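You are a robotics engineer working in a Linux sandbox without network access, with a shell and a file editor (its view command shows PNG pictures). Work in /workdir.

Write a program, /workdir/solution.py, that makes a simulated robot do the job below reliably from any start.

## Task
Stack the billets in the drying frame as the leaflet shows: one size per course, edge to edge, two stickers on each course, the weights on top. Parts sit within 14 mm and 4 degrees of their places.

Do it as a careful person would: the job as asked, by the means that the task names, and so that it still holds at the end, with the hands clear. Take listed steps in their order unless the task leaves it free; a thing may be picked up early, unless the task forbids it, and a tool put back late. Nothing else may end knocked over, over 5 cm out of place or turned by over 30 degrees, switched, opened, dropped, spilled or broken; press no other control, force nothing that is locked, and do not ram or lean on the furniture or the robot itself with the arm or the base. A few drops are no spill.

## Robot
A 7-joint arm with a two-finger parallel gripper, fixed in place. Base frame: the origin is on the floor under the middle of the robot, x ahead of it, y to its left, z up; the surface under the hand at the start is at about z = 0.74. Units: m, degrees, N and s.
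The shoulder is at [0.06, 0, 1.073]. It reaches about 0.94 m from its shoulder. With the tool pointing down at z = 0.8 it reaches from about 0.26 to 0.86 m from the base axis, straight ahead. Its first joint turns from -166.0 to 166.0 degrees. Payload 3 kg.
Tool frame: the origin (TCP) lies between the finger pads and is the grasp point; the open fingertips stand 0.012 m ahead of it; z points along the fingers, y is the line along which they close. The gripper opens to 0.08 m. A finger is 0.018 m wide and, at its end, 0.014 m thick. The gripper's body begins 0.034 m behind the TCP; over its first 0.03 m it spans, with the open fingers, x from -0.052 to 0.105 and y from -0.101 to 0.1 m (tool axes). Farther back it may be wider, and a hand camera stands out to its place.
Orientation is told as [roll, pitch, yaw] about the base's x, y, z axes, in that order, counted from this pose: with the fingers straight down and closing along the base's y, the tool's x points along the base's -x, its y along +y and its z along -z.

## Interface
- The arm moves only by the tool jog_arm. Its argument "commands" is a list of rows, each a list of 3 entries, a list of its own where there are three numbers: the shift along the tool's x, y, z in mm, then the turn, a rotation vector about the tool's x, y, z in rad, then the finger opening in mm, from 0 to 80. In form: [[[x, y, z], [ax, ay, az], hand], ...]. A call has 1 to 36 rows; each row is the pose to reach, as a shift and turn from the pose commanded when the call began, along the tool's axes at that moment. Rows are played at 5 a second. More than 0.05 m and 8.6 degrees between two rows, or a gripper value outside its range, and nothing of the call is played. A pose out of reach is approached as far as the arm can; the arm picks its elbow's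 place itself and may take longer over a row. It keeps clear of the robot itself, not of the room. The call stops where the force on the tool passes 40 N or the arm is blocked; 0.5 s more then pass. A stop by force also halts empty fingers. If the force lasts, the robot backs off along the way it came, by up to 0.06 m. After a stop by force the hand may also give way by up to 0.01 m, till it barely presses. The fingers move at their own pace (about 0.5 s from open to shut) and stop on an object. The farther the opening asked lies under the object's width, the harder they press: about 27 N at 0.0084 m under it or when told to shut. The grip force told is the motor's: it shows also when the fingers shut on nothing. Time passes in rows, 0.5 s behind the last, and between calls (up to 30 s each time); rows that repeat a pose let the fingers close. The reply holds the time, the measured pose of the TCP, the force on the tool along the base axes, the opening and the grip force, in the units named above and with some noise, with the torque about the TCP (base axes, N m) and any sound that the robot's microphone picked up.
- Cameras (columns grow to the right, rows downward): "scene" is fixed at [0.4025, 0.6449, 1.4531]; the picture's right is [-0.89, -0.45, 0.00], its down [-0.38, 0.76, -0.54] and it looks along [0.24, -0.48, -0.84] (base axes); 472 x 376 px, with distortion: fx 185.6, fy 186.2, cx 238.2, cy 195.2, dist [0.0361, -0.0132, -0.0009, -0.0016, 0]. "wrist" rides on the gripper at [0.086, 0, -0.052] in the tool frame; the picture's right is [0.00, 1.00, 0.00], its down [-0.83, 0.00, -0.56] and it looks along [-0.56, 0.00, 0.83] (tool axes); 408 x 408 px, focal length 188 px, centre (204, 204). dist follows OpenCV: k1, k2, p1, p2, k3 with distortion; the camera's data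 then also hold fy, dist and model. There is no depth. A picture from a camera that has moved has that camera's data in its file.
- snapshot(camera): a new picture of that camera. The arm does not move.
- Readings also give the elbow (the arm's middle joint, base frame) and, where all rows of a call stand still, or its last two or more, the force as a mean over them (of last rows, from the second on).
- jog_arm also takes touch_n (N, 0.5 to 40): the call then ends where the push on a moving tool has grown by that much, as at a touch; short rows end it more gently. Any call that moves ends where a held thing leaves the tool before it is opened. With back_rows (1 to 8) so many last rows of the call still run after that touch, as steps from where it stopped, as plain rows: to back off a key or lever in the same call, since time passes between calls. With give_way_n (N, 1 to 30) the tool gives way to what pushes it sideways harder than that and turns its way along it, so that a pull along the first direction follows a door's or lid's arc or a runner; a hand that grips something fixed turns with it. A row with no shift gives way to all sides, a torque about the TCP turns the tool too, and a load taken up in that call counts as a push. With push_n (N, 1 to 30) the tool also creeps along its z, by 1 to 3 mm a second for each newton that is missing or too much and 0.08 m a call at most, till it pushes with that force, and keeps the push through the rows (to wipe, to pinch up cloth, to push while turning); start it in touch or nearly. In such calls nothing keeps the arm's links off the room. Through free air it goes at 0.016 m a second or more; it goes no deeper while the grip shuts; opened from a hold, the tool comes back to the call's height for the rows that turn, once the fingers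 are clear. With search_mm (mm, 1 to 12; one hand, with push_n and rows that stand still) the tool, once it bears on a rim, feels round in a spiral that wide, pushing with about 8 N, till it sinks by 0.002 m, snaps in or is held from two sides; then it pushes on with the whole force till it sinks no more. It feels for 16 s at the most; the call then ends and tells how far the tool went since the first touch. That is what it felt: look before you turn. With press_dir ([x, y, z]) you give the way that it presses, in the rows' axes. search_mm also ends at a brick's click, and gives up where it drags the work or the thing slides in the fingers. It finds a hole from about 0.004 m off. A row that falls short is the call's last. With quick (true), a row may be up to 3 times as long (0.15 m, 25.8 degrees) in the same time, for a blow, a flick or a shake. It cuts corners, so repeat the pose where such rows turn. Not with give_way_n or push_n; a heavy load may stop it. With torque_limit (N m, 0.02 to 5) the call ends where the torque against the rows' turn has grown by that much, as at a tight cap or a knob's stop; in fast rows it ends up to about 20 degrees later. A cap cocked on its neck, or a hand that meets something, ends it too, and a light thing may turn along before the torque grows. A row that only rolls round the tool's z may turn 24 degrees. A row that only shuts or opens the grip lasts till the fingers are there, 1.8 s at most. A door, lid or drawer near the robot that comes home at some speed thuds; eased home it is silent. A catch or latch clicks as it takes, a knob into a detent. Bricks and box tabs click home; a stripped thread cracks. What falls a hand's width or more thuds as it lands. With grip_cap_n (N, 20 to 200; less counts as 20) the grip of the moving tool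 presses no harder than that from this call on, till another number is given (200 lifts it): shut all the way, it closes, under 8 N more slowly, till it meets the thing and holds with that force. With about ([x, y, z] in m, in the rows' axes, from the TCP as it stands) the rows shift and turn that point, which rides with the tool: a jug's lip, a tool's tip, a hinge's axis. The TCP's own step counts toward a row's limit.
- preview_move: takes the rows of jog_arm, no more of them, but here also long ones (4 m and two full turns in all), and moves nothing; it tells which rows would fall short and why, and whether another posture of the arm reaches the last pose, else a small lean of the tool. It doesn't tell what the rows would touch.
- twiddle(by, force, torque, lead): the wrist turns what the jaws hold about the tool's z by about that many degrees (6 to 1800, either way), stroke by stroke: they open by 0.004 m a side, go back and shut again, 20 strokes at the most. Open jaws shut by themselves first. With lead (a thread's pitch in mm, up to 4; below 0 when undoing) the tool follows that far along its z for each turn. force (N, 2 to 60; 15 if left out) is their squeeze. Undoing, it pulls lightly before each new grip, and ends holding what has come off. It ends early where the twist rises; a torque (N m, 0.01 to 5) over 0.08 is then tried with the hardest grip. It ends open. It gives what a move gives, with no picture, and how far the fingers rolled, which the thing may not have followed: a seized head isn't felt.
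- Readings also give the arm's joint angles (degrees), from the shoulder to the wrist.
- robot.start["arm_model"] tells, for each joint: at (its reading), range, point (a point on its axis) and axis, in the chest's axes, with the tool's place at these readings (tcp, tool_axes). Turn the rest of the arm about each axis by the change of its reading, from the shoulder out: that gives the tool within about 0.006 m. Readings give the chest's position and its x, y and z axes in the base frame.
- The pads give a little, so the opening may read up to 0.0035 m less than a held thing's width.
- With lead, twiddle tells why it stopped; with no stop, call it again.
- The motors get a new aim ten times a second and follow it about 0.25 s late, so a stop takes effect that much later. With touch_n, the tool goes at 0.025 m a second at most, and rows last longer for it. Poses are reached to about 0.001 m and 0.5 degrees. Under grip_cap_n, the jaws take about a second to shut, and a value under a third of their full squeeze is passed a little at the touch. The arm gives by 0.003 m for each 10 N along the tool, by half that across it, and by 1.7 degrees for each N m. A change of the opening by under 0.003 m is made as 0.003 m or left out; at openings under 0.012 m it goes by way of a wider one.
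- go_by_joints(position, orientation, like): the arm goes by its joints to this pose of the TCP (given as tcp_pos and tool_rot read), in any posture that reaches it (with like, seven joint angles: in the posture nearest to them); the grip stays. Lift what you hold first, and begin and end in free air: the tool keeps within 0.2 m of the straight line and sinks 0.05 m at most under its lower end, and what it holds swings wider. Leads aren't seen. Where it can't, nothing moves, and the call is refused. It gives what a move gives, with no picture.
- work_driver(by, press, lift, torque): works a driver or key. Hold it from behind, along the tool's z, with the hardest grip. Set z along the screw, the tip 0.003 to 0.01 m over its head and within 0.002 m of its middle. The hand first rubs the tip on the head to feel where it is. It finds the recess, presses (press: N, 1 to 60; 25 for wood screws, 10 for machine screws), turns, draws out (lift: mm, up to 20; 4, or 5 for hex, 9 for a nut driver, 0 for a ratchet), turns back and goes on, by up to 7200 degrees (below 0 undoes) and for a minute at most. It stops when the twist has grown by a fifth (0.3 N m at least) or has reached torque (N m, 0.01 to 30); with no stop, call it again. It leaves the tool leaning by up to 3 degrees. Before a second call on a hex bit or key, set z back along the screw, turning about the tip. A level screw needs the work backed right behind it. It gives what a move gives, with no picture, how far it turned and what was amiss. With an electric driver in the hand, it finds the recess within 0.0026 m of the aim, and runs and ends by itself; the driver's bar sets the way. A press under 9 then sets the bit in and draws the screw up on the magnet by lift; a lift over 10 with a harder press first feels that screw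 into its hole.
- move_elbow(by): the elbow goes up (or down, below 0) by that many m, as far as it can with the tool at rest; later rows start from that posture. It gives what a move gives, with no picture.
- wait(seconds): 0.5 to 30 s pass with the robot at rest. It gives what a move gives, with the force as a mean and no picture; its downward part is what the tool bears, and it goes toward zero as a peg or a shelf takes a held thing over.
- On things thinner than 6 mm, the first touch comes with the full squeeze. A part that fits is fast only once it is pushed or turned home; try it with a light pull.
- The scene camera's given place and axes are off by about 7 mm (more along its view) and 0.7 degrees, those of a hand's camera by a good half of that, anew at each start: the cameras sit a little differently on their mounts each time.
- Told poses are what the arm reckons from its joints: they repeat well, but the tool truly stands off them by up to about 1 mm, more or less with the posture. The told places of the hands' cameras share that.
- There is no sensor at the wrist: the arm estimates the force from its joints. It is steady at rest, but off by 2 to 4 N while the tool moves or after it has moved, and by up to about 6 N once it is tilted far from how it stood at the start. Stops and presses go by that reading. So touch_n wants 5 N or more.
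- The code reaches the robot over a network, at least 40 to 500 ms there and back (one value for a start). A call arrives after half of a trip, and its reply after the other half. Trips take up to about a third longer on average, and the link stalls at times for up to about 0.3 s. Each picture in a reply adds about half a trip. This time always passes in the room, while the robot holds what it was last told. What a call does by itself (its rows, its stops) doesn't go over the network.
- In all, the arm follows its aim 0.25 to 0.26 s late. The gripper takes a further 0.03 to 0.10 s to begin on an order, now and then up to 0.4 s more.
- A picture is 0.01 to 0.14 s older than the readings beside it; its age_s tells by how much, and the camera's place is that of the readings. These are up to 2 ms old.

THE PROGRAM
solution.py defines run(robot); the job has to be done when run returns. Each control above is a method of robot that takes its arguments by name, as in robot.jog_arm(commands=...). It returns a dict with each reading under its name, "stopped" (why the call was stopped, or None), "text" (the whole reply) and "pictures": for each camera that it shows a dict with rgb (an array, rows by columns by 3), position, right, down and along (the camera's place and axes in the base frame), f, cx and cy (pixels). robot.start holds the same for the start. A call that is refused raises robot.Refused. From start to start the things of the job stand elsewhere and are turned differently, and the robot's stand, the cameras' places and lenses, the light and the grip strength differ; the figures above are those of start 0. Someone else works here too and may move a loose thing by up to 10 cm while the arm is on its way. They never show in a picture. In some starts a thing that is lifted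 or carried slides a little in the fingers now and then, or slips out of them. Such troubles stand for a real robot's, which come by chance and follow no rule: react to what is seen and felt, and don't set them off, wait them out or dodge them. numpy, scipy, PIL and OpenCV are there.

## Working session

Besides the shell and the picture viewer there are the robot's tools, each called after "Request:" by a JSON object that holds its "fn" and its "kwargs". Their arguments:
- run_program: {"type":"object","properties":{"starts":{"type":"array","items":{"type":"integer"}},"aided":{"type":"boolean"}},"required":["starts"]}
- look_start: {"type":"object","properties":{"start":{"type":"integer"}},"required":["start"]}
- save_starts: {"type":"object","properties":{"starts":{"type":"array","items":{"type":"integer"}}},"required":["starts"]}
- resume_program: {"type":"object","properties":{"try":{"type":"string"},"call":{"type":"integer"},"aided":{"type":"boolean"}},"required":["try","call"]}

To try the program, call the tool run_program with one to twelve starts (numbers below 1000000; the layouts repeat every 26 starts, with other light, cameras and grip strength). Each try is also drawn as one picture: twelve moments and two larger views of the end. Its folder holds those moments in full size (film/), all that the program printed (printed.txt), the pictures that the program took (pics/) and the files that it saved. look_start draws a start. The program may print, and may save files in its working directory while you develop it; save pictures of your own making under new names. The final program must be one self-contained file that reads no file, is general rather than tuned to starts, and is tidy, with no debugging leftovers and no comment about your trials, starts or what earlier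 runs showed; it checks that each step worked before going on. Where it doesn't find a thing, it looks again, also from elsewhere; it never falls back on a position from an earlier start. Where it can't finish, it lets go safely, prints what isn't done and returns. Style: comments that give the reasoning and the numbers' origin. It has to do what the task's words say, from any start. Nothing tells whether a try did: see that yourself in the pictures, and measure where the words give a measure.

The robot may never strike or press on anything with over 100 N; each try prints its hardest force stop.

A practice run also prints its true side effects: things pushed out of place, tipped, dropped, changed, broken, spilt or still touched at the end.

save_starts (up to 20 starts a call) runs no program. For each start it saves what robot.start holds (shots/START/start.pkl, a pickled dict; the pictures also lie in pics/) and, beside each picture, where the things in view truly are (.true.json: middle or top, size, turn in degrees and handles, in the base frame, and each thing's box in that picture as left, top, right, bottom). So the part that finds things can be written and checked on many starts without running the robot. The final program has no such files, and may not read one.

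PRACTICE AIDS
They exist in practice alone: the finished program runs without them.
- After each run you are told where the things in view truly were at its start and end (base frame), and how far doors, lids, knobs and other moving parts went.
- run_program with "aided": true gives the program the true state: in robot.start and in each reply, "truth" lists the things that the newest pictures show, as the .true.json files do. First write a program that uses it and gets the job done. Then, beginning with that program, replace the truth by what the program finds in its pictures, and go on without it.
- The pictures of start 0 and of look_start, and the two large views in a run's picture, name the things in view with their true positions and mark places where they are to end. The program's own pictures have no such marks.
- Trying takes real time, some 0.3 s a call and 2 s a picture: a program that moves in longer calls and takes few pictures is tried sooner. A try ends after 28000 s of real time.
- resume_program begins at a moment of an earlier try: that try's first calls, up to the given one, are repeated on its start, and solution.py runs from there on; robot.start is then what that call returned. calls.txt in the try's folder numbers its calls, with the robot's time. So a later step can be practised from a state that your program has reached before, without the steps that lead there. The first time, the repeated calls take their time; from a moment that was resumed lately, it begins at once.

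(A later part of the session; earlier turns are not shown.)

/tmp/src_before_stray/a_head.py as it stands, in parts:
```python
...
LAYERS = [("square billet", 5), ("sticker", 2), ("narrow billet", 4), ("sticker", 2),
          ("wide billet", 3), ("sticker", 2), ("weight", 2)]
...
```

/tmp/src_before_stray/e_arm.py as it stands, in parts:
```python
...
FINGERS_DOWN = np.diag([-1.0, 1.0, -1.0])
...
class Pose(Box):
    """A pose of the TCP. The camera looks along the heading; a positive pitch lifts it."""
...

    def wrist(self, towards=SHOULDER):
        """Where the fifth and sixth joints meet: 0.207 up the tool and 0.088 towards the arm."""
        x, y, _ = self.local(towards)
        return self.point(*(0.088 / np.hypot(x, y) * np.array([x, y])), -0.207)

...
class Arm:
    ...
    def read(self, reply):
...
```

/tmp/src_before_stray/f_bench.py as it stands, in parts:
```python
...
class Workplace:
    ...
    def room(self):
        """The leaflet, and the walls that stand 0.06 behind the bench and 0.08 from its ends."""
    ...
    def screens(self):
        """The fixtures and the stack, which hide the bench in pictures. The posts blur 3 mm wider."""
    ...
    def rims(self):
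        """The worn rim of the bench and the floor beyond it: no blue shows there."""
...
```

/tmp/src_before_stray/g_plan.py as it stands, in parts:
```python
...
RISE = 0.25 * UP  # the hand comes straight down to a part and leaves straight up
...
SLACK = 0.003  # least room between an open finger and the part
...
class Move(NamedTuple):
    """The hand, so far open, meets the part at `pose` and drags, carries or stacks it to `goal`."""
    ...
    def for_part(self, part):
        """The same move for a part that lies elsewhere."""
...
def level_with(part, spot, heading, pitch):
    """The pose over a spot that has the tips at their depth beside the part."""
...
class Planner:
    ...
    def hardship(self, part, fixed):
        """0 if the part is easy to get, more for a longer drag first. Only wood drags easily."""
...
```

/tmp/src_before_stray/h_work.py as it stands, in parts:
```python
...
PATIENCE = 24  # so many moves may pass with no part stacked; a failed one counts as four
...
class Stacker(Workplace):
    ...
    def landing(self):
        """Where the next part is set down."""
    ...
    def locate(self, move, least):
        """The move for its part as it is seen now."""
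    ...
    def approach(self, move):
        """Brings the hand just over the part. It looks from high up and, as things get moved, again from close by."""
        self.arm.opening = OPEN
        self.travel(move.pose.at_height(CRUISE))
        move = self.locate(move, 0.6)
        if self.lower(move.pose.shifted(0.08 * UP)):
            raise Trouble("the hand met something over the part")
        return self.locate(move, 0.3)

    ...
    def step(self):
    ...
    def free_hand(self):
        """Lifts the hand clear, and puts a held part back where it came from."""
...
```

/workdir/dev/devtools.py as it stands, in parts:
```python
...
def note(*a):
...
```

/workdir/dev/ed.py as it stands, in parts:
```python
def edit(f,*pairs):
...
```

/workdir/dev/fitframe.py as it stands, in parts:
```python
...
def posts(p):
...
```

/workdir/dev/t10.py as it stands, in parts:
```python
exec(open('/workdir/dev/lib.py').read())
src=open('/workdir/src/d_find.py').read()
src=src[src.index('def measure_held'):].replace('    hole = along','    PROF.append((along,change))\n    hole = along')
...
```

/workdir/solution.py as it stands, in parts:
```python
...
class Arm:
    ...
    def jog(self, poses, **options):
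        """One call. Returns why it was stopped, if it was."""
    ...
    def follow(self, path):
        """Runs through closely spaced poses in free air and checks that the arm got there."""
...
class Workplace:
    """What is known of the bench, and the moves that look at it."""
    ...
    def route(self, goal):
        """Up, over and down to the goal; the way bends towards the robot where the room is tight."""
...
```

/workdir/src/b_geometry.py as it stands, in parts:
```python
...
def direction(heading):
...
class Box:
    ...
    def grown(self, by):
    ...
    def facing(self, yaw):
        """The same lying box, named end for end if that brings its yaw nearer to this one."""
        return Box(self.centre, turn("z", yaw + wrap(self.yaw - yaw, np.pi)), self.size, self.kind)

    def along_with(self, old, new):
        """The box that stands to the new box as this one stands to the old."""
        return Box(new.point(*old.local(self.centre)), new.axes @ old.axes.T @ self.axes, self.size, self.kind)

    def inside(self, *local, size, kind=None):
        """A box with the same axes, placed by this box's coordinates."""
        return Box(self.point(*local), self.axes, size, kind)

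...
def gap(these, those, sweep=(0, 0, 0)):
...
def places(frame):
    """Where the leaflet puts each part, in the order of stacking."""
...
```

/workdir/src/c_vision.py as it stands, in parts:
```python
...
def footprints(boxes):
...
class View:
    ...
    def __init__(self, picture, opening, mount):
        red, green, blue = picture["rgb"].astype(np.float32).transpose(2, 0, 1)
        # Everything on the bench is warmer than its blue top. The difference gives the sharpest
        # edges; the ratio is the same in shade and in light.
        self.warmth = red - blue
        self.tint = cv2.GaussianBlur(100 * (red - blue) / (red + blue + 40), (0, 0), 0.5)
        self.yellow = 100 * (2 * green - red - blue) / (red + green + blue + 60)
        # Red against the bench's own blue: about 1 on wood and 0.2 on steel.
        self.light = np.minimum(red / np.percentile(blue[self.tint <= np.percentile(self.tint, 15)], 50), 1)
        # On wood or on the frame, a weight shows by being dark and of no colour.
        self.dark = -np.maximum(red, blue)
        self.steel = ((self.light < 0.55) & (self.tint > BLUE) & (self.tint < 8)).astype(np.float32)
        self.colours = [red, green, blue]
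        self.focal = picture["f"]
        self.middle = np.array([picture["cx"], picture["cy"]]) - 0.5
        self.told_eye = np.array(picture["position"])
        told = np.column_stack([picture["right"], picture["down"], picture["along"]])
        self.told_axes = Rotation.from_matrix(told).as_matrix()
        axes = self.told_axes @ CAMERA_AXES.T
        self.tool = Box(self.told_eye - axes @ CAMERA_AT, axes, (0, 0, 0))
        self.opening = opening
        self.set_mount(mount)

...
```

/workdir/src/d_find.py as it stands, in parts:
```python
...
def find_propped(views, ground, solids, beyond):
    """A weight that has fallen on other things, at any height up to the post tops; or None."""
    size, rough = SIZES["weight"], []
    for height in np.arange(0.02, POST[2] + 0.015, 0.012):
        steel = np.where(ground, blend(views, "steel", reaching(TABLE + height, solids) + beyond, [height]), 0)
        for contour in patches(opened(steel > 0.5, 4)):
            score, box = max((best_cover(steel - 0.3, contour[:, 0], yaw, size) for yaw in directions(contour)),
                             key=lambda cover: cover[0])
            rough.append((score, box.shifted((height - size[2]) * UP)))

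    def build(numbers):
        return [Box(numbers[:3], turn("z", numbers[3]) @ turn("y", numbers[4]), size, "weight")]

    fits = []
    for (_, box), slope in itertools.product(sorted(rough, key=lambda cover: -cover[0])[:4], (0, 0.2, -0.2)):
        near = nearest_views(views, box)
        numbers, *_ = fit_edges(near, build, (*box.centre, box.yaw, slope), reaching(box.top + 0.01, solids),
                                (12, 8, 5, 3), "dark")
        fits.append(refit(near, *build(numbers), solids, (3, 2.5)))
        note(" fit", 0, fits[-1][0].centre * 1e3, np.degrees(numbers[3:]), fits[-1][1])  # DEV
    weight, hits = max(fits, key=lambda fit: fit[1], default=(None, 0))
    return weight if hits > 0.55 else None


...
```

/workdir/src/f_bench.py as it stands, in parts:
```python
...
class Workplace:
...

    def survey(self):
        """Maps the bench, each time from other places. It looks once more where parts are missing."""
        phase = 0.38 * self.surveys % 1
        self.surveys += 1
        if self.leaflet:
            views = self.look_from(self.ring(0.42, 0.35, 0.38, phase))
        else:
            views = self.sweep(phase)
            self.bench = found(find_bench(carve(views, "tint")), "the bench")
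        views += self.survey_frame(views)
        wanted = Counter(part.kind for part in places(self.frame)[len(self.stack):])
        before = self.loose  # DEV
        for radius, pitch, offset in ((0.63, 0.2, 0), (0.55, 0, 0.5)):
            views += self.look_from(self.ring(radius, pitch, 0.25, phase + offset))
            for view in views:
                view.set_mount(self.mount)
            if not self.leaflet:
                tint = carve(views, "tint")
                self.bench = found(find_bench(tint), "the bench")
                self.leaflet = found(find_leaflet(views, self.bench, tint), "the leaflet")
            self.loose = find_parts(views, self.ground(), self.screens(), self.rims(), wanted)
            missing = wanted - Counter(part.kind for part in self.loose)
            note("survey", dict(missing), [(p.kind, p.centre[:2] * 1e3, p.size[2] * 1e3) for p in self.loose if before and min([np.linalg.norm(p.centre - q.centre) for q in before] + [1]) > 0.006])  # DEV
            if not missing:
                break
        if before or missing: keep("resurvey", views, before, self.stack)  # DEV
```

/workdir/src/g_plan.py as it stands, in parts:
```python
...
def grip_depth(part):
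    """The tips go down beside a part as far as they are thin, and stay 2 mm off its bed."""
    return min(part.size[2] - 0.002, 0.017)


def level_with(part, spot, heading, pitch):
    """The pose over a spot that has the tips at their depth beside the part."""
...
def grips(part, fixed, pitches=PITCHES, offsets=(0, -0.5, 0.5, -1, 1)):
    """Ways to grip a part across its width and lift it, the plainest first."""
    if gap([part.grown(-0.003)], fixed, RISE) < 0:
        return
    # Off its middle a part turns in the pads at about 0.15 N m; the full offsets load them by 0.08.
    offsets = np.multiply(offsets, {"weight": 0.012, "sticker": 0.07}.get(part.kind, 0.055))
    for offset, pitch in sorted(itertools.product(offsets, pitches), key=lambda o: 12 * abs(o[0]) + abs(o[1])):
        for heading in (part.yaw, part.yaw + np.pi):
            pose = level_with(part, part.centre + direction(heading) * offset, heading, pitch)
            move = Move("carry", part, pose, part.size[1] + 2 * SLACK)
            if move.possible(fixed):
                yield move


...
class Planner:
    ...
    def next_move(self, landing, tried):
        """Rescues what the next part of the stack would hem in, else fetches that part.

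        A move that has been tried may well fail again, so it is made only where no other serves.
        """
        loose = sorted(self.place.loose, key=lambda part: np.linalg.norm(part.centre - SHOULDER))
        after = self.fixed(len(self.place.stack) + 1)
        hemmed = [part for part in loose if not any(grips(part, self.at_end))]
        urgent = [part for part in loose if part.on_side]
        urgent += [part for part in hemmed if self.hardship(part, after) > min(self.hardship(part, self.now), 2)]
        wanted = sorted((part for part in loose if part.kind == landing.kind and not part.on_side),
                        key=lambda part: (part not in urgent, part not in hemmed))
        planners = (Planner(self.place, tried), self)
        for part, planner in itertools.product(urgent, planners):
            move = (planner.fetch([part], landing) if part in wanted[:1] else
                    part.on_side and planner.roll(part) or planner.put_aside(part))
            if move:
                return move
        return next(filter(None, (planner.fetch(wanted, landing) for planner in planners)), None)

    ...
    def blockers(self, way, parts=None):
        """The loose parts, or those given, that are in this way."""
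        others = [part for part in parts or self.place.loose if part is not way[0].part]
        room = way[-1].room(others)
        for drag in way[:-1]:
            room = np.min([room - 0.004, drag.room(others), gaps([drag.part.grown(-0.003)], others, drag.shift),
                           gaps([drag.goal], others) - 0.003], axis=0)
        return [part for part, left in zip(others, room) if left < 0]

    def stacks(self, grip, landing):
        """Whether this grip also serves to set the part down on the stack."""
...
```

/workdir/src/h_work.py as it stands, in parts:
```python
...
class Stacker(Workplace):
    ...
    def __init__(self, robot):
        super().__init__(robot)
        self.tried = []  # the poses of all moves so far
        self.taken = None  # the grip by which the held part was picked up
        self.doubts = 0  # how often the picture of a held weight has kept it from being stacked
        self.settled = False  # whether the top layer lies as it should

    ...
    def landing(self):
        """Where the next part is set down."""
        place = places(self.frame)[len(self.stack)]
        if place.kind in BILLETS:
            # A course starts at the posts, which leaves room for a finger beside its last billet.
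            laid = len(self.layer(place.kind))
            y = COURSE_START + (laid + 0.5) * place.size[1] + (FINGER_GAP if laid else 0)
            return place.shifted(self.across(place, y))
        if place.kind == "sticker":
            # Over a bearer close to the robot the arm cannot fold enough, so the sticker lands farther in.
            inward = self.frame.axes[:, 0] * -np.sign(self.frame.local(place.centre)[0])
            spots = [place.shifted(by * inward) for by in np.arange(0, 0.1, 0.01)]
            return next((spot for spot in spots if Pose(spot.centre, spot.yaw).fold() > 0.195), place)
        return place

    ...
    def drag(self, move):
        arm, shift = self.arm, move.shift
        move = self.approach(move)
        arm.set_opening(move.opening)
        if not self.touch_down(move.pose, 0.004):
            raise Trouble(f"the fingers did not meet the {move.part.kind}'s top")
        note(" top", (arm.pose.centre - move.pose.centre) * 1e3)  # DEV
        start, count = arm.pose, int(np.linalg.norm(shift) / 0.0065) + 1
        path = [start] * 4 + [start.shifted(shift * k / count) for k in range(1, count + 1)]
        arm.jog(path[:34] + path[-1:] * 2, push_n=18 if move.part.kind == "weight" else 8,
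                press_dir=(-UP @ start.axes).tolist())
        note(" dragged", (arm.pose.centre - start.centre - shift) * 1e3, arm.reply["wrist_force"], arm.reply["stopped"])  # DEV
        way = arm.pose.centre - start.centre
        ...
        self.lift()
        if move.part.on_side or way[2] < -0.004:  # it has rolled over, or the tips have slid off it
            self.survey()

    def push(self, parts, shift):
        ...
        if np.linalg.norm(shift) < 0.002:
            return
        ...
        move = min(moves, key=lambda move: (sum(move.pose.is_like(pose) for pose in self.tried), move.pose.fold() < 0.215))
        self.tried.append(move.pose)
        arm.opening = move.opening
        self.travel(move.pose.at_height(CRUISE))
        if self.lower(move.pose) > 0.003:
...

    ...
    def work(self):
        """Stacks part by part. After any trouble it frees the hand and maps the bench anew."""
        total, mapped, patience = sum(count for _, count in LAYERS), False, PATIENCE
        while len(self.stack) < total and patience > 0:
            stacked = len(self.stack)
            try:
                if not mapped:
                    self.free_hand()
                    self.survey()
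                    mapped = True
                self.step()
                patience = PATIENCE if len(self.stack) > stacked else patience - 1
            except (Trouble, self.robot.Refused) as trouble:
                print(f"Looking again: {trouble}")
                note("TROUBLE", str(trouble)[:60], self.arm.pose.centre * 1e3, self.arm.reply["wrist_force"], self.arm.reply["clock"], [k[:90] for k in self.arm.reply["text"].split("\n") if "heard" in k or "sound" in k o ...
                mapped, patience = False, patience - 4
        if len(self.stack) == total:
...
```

View /workdir/v/a.png

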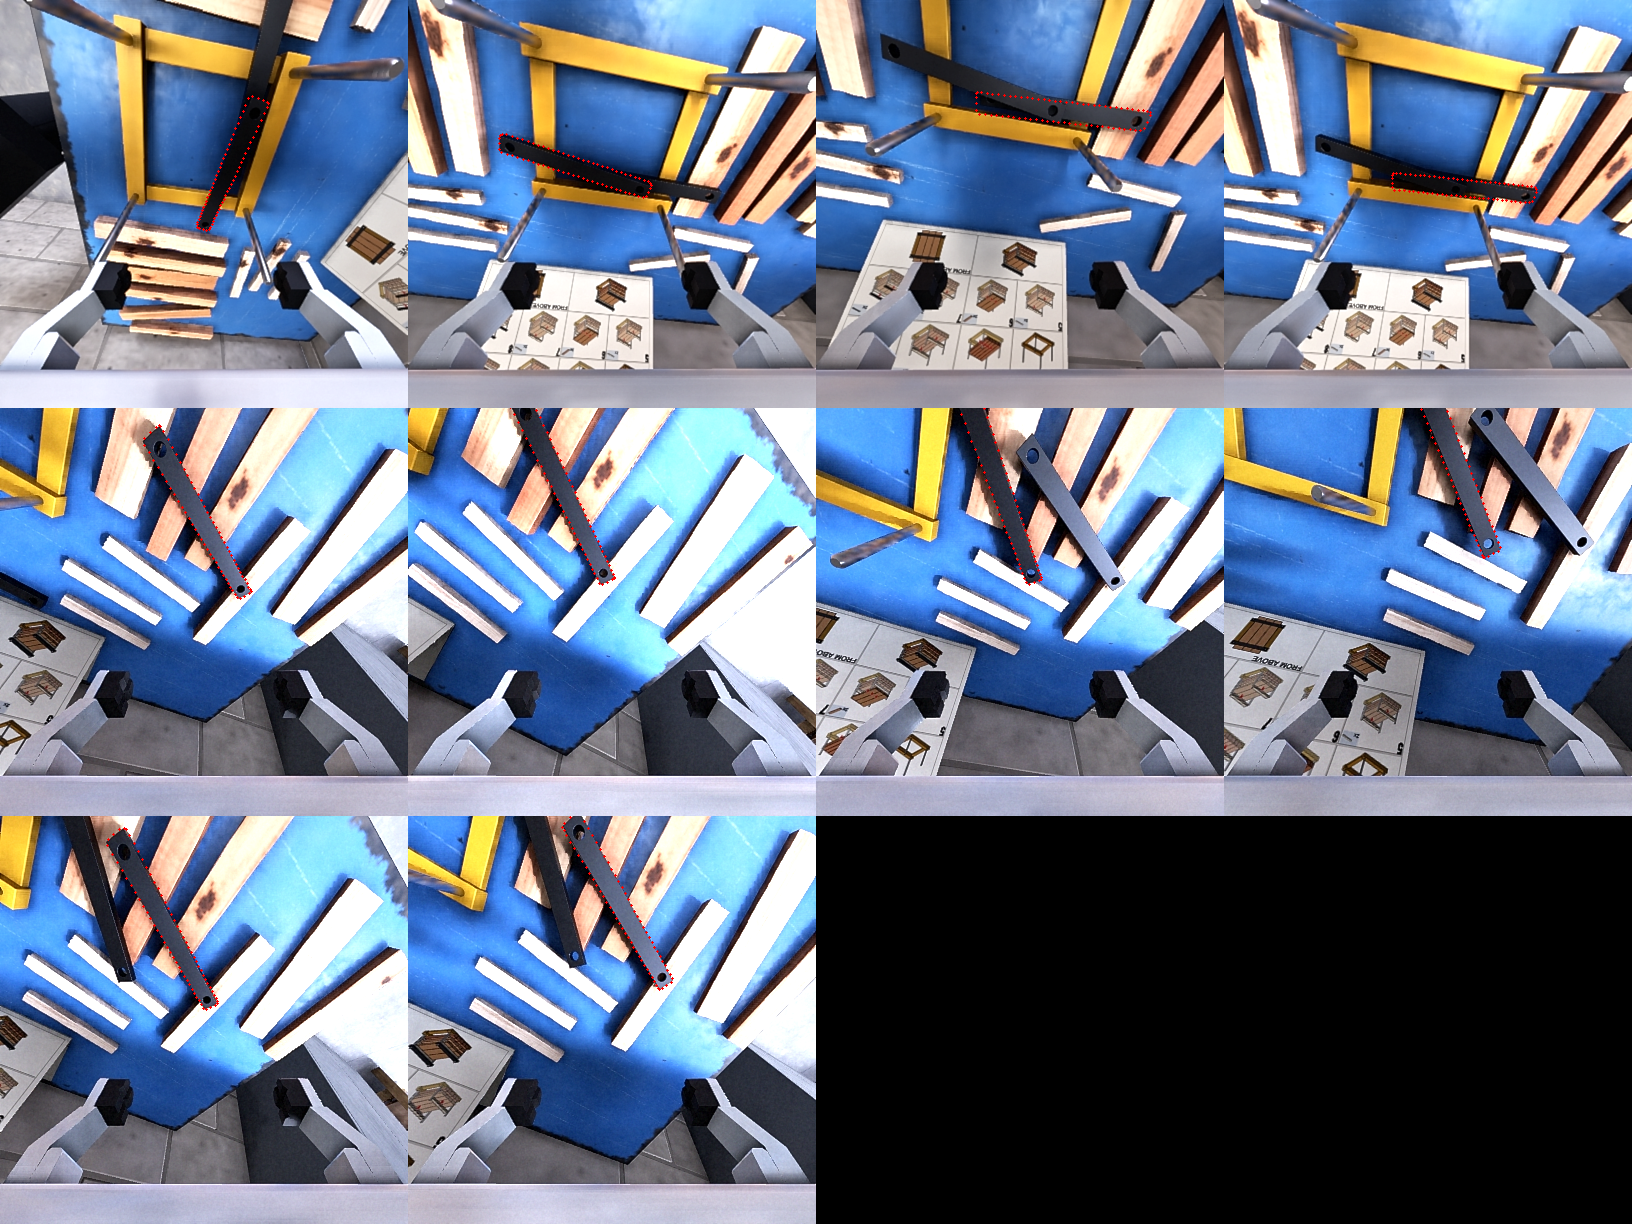

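```bash
cd /workdir && cat > /tmp/e.py <<'EOF'
exec(open('/workdir/dev/ed.py').read())
edit('c_vision.py',
('''        self.dark = -np.maximum(red, blue)
''','''        self.dark = -np.maximum(red, blue) - abs(red - blue)
'''))
edit('e_arm.py',
(('''    def along_with(self, old, new):''','''    def wrist('''),
'''    def along_with(self, old, new):
        box = super().along_with(old, new)
        axes = box.axes @ FINGERS_DOWN
        return Pose(box.centre, np.arctan2(axes[1, 0], axes[0, 0]), -np.arcsin(axes[2, 0]),
                    np.arctan2(axes[2, 1], axes[2, 2]))

'''))
edit('b_geometry.py',
('''        """The same lying box, named end for end if that brings its yaw nearer to this one."""''',
 '''        """The box laid level, and named end for end if that brings its yaw nearer to this one."""'''))
edit('g_plan.py',
('''    """The tips go down beside a part as far as they are thin, and stay 2 mm off its bed."""
    return min(part.size[2] - 0.002, 0.017)''',
'''    """The tips go down beside a part as far as they are thin, and stay 2 mm off its bed.

    The height of a propped part is known to 2 mm only.
    """
    return min(part.size[2] - (0.004 if part.propped else 0.002), 0.017)'''),
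('''    if gap([part.grown(-0.003)], fixed, RISE) < 0:
        return
''','''    if not part.propped and gap([part.grown(-0.003)], fixed, RISE) < 0:
        return
    level = part.facing(part.yaw)
'''),
('''            pose = level_with(part, part.centre + direction(heading) * offset, heading, pitch)
            move = Move("carry", part, pose, part.size[1] + 2 * SLACK)
''','''            pose = level_with(part, part.centre + direction(heading) * offset, heading, pitch)
            move = Move("carry", level, pose, part.size[1] + 2 * SLACK).for_part(part)
'''),
('''        urgent = [part for part in loose if part.on_side]
''','''        fallen = [part for part in loose if part.on_side or part.propped]
'''),
('''        urgent += [part for part in hemmed if self.hardship(part, after) > min(self.hardship(part, self.now), 2)]
        wanted = sorted((part for part in loose if part.kind == landing.kind and not part.on_side),''',
'''        urgent = fallen + [part for part in hemmed
                           if self.hardship(part, after) > min(self.hardship(part, self.now), 2)]
        wanted = sorted((part for part in loose if part.kind == landing.kind and part not in fallen),'''),
('''        """The loose parts, or those given, that are in this way."""
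        others = [part for part in parts or self.place.loose if part is not way[0].part]
''','''        """The loose parts, or those given, that are in this way or lie on its part."""
        own = way[0].part
        others = [part for part in parts or self.place.loose if part is not own]
'''),
('''        return [part for part, left in zip(others, room) if left < 0]
''','''        return [part for part, left in zip(others, room)
                if left < 0 or part.propped and part.top > own.top and gap([own], [part], RISE) < 0]
'''))
edit('f_bench.py',
('''            if not missing:
                break
        if before''','''            if not missing:
                break
        for _ in range(missing["weight"]):
            self.seek_propped(views)
        if before'''),
('''    def survey(self):
''','''    def seek_propped(self, views):
        """A weight that has slipped from the fingers may lie on other things, or have slid down its posts."""
        known = [part.grown(0.005) for part in self.loose + self.stack if part.kind == "weight"]
        weight = find_propped(views, footprints([self.bench]) & ~footprints(known),
                              self.screens() + self.loose, self.rims() + self.room())
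        if weight:
            place = places(self.frame)[len(self.stack)]
            home = place.kind == "weight" and np.linalg.norm(weight.centre - place.centre) < 0.005
            self.stack, self.loose = self.stack + [place] * home, self.loose + [weight] * (not home)

    def survey(self):
'''))
edit('f_bench.py',
('''        if weight:
            place = places(self.frame)[len(self.stack)]
            home = place.kind == "weight" and np.linalg.norm(weight.centre - place.centre) < 0.005
            self.stack, self.loose = self.stack + [place] * home, self.loose + [weight] * (not home)
''','''        place = places(self.frame)[len(self.stack)]
        if weight and place.kind == "weight" and np.linalg.norm(weight.centre - place.centre) < 0.005:
            self.stack.append(place)
        elif weight:
            self.loose.append(weight)
'''))
edit('h_work.py',
('''        if move.part.on_side or way[2] < -0.004:  # it has rolled over, or the tips have slid off it
            self.survey()
''','''        if way[2] < -0.004:  # the part has rolled over, or the tips have slid off it
            self.mapped = False
'''),
('''        self.settled = False  # whether''','''        self.mapped = False  # whether the loose parts lie where they were last seen or put
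        self.settled = False  # whether'''),
('''        self.tried.append(move.pose)
        {"drag"''','''        self.tried.append(move.pose)
        self.mapped = not (move.part.on_side or move.part.propped)
        {"drag"'''),
('''        total, mapped, patience = sum(count for _, count in LAYERS), False, PATIENCE
''','''        total, patience = sum(count for _, count in LAYERS), PATIENCE
'''),
('''                if not mapped:
                    self.free_hand()
                    self.survey()
                    mapped = True
                self.step()
                patience = PATIENCE if len(self.stack) > stacked else patience - 1
''','''                if self.mapped:
                    self.step()
                    patience = PATIENCE if len(self.stack) > stacked else patience - 1
                else:
                    self.free_hand()
                    self.survey()
                    self.mapped = True
'''),
('''                mapped, patience = False, patience - 4''','''                self.mapped, patience = False, patience - 4'''))
EOF
python /tmp/e.py && time OMP_NUM_THREADS=1 python dev/t32.py 037; cat dev/sim.py
```

```text
037_start0 2 {'weight': 1}
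   ([481, 280, 755], [176.0, 4.0], np.float64(0.99)) [0.99, 0.99, 0.99, 0.65, 0.65, 0.65] gap -1.3 17s
037_start1 0 {'weight': 1}
   ([596, 30, 776], [-71.0, 0.0], np.float64(0.97)) [0.97, 0.97, 0.97, 0.97, 0.97, 0.97] gap -1.1 18s
037_start1 1 {'weight': 1}
   ([596, 30, 776], [-70.0, 0.0], np.float64(0.97)) [0.97, 0.97, 0.97, 0.97, 0.97, 0.97] gap -1.1 15s
037_start1 2 {'weight': 2}
   ([596, 30, 776], [109.0, -0.0], np.float64(0.92)) [0.92, 0.92, 0.91, 0.91, 0.91, 0.91] gap -1.1
   ([681, 114, 772], [4.0, 11.0], np.float64(1.0)) [1.0, 1.0, 0.99, 0.99, 0.99, 0.99] gap -0.4 30s
037_start14 0 {'weight': 1}
   ([651, -10, 774], [-166.0, 12.0], np.float64(0.98)) [0.98, 0.98, 0.98, 0.98, 0.98, 0.98] gap 0.3 14s
037_start14 1 {'weight': 1}
   ([648, -16, 773], [-161.0, 12.0], np.float64(1.0)) [1.0, 1.0, 1.0, 1.0, 1.0, 1.0] gap -0.0 12s
037_start14 2 {'weight': 2}
   ([683, -177, 758], [111.0, -5.0], np.float64(0.95)) [0.95, 0.95, 0.95, 0.95, 0.95, 0.95] gap 0.8
   ([648, -16, 773], [19.0, -12.0], np.float64(0.99)) [0.99, 0.99, 0.99, 0.99, 0.99, 0.99] gap 0.3 24s
037_start20 1 {'weight': 1}
   ([501, 49, 767], [33.0, -8.0], np.float64(0.82)) [0.82, 0.82, 0.82, 0.82, 0.82, 0.82] gap -1.1 13s
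037_start20 2 {'weight': 1}
   ([501, 49, 766], [33.0, -9.0], np.float64(0.82)) [0.82, 0.82, 0.82, 0.81, 0.81, 0.81] gap -1.6 14s
037_start3 0 {'weight': 1}
   ([493, 243, 772], [155.0, -4.0], np.float64(0.91)) [0.91, 0.91, 0.91, 0.91, 0.91, 0.91] gap -2.3 13s
037_start3 1 {'weight': 2}
   ([674, 36, 756], [12.0, 5.0], np.float64(0.96)) [0.96, 0.96, 0.96, 0.96, 0.96, 0.96] gap -0.3
   ([493, 243, 772], [155.0, -4.0], np.float64(0.87)) [0.87, 0.87, 0.87, 0.87, 0.87, 0.87] gap -1.9 24s
037_start5 0 {'weight': 1}
   ([515, -225, 760], [49.0, -6.0], np.float64(0.89)) [0.89, 0.89, 0.89, 0.89, 0.89, 0.56] gap -0.1 13s
037_start5 1 {'weight': 2}
   ([422, -306, 767], [38.0, -4.0], np.float64(0.69)) [0.69, 0.68, 0.68, 0.66, 0.66, 0.66] gap -0.7
   ([518, -228, 768], [51.0, -1.0], np.float64(0.69)) [0.69, 0.68, 0.68, 0.46, 0.0, 0.0] gap -12.3 26s
037_start8 0 {'weight': 1}
   ([495, 286, 777], [-115.0, 0.0], np.float64(0.65)) [0.65, 0.64, 0.64, 0.64, 0.64, 0.46] gap -0.2 13s
037_start8 1 {'weight': 2}
   ([506, 176, 771], [44.0, -5.0], np.float64(0.7)) [0.7, 0.7, 0.69, 0.69, 0.69, 0.69] gap -1.9
   ([495, 286, 777], [65.0, -1.0], np.float64(0.68)) [0.68, 0.59, 0.43] gap -0.7 27s
037_start9 0 {'weight': 1}
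   ([192, -510, 776], [71.0, 0.0], np.float64(0.87)) [0.87, 0.87, 0.87, 0.87, 0.87, 0.86] gap -0.8 14s
037_start9 1 {'weight': 2}
   ([192, -510, 777], [72.0, -0.0], np.float64(0.83)) [0.83, 0.83, 0.83, 0.83, 0.83, 0.83] gap -0.4
   ([482, -270, 763], [21.0, -0.0], np.float64(0.81)) [0.81, 0.81, 0.81, 0.81, 0.81, 0.81] gap 0.6 22s
exec(open('/workdir/dev/lib.py').read())
from multiprocessing import Pool
AB={'square billet':'Q','narrow billet':'N','wide billet':'W','sticker':'s','weight':'G'}
def landing_of(w): return w.landing()
def sim(a):
    n,seed=a;rng=np.random.default_rng(seed*100+n)
    w=world(n,Stacker);w.stack=[];log='';t0=time.time();tmax=0;left=3 if seed else 0
    if w.frame.axes[:,1]@(w.bench.axes[:,0])<0: w.frame=flat(*w.frame.centre[:2],w.frame.yaw+np.pi)
    for it in range(45):
        if len(w.stack)==20: break
        t=time.time();m=Planner(w).next_move(landing_of(w),[]);tmax=max(tmax,time.time()-t)
        if m is None: break
        if left and rng.random()<.15:
            for _ in range(50):
                q=Box.lying(*(m.part.centre+direction(rng.random()*6.3)*rng.uniform(.04,.1))[:2],m.part.yaw+rng.normal()*.1,m.part.size,m.part.kind)
                if w.holds(q) and gap([q],[o for o in w.loose if o is not m.part]+w.fixtures()+w.stack)>0 and np.hypot(*(q.centre-SHOULDER)[:2])<.88:
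                    w.loose[w.loose.index(m.part)]=q;log+='!';left-=1;break
            continue
        w.loose.remove(m.part)
        if m.action=='stack':
            w.stack.append(m.goal);log+=AB[m.part.kind]
            def push(parts,shift):
                global PL
                if np.linalg.norm(shift)<.002: return
                ms=list(pushes(parts[0],shift,w.room()+frame_posts(w.frame)))
                PL+='NOPUSH' if not ms else '^%.0f'%(max(x.pose.fold() for x in ms)*1e3) if max(x.pose.fold() for x in ms)<.215 else ''
                w.stack=[p.shifted(shift) if p in parts else p for p in w.stack]
            global PL;PL='';w.push=push;w.inspect_course=lambda k:None;w.settle();log+=PL;del w.push,w.inspect_course
        else: w.loose.append(m.goal);log+=' %s%s '%({'drag':'d','carry':'c'}[m.action],AB[m.part.kind])+('' if m.action=="carry" else '%d/%d '%(1e3*np.linalg.norm(m.goal.centre-m.part.centre),np.degrees(m.pose.pitch)))
    ok=len(w.stack)==20
    return ok,'%d/%d %s %s (%.0fs max %.0f)'%(n,seed,'ok' if ok else 'FAIL',log.replace('  ',' '),time.time()-t0,tmax),sketch(w,[(b,(0,0,255)) for b in w.stack],S=260,title='%d/%d'%a),w
if __name__=='__main__':
    seeds=eval(sys.argv[1]);ns=eval(sys.argv[2]) if len(sys.argv)>2 else range(26);bad=[]
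    with Pool(2) as p:
        for ok,s,im,w in p.imap(sim,[(n,k) for k in seeds for n in ns]):
            if not ok or len(seeds)==1: print(s,flush=True)
            if not ok: bad.append(im);pickle.dump(w,open('/tmp/fail%s.pkl'%s.split()[0].replace('/','_'),'wb'))
    print(len(bad),'failed')
    if bad: show(bad[:12],4)
real	4m19.638s
user	7m41.345s
sys	0m28.267s
```

```bash
cd /workdir && cat > /tmp/e.py <<'EOF'
exec(open('/workdir/dev/ed.py').read())
edit('d_find.py',('if hits > 0.55 else None','if hits > 0.6 else None'))
edit('h_work.py',('move = self.locate(move, 0.6)','move = self.locate(move, 0.45 if move.part.propped else 0.6)'))
EOF
python /tmp/e.py && cat > dev/x_drop2.py <<'EOF'
_tv=Workplace.travel;_D=dict(left=2,rng=None)
def _travel(self,goal):
    arm=self.arm
    if arm.held and arm.held.kind=='weight' and _D['left'] and not self.taken.part.propped:
        if _D['rng'] is None: _D['rng']=np.random.default_rng(int(self.frame.centre[0]*1e6))
        rng=_D['rng']
        if rng.random()<(.8 if len(self.stack)>=18 else .5) and (len(self.stack)>=18 or _D['left']==2):
            _D['left']-=1;path=self.route(goal);k=int(len(path)*rng.uniform(.45,1.05));path+=path[-1:]*6
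            arm.follow(path[:k]);note(' DROP',arm.pose.centre*1e3);arm.opening=.035;arm.jog(path[k:k+2]);arm.opening=0;arm.jog([arm.pose]*4)
    _tv(self,goal)
Workplace.travel=_travel
EOF
cat dev/devtools.py dev/x_drop2.py > /tmp/extra.py && python dev/build.py /tmp/extra.py && python -c "import ast;ast.parse(open('solution.py').read())" && (OMP_NUM_THREADS=1 timeout 500 python dev/sim.py "[0]" "[0,3,6,9]")
```

```text
0/0 ok Q cG dG 55/12 Q cG QQ cG dW 30/12 QssNNN dN 29/12 NssWW cW Ws ds 55/12 sGG (23s max 5)
3/0 ok Q dW 54/12 Q cN cW QQ cG QssNNNNssWWWs ds 29/25 sG dG 55/12 G (27s max 3)
6/0 ok  cG dG 29/0 cG ds 130/-12 ds 29/-12 QQ cN ds 55/0 QQ dQ 130/12 QssNNNNs ds 29/-12 sWW dW 54/-12 W ds 105/-12 s ds 30/12 sGG (93s max 19)
9/0 ok Q cG dG 80/12 Q cG QQQssNNN cG dN 54/-12 NssWW dW 29/25 Ws ds 55/12 sGG (40s max 6)
0 failed
```

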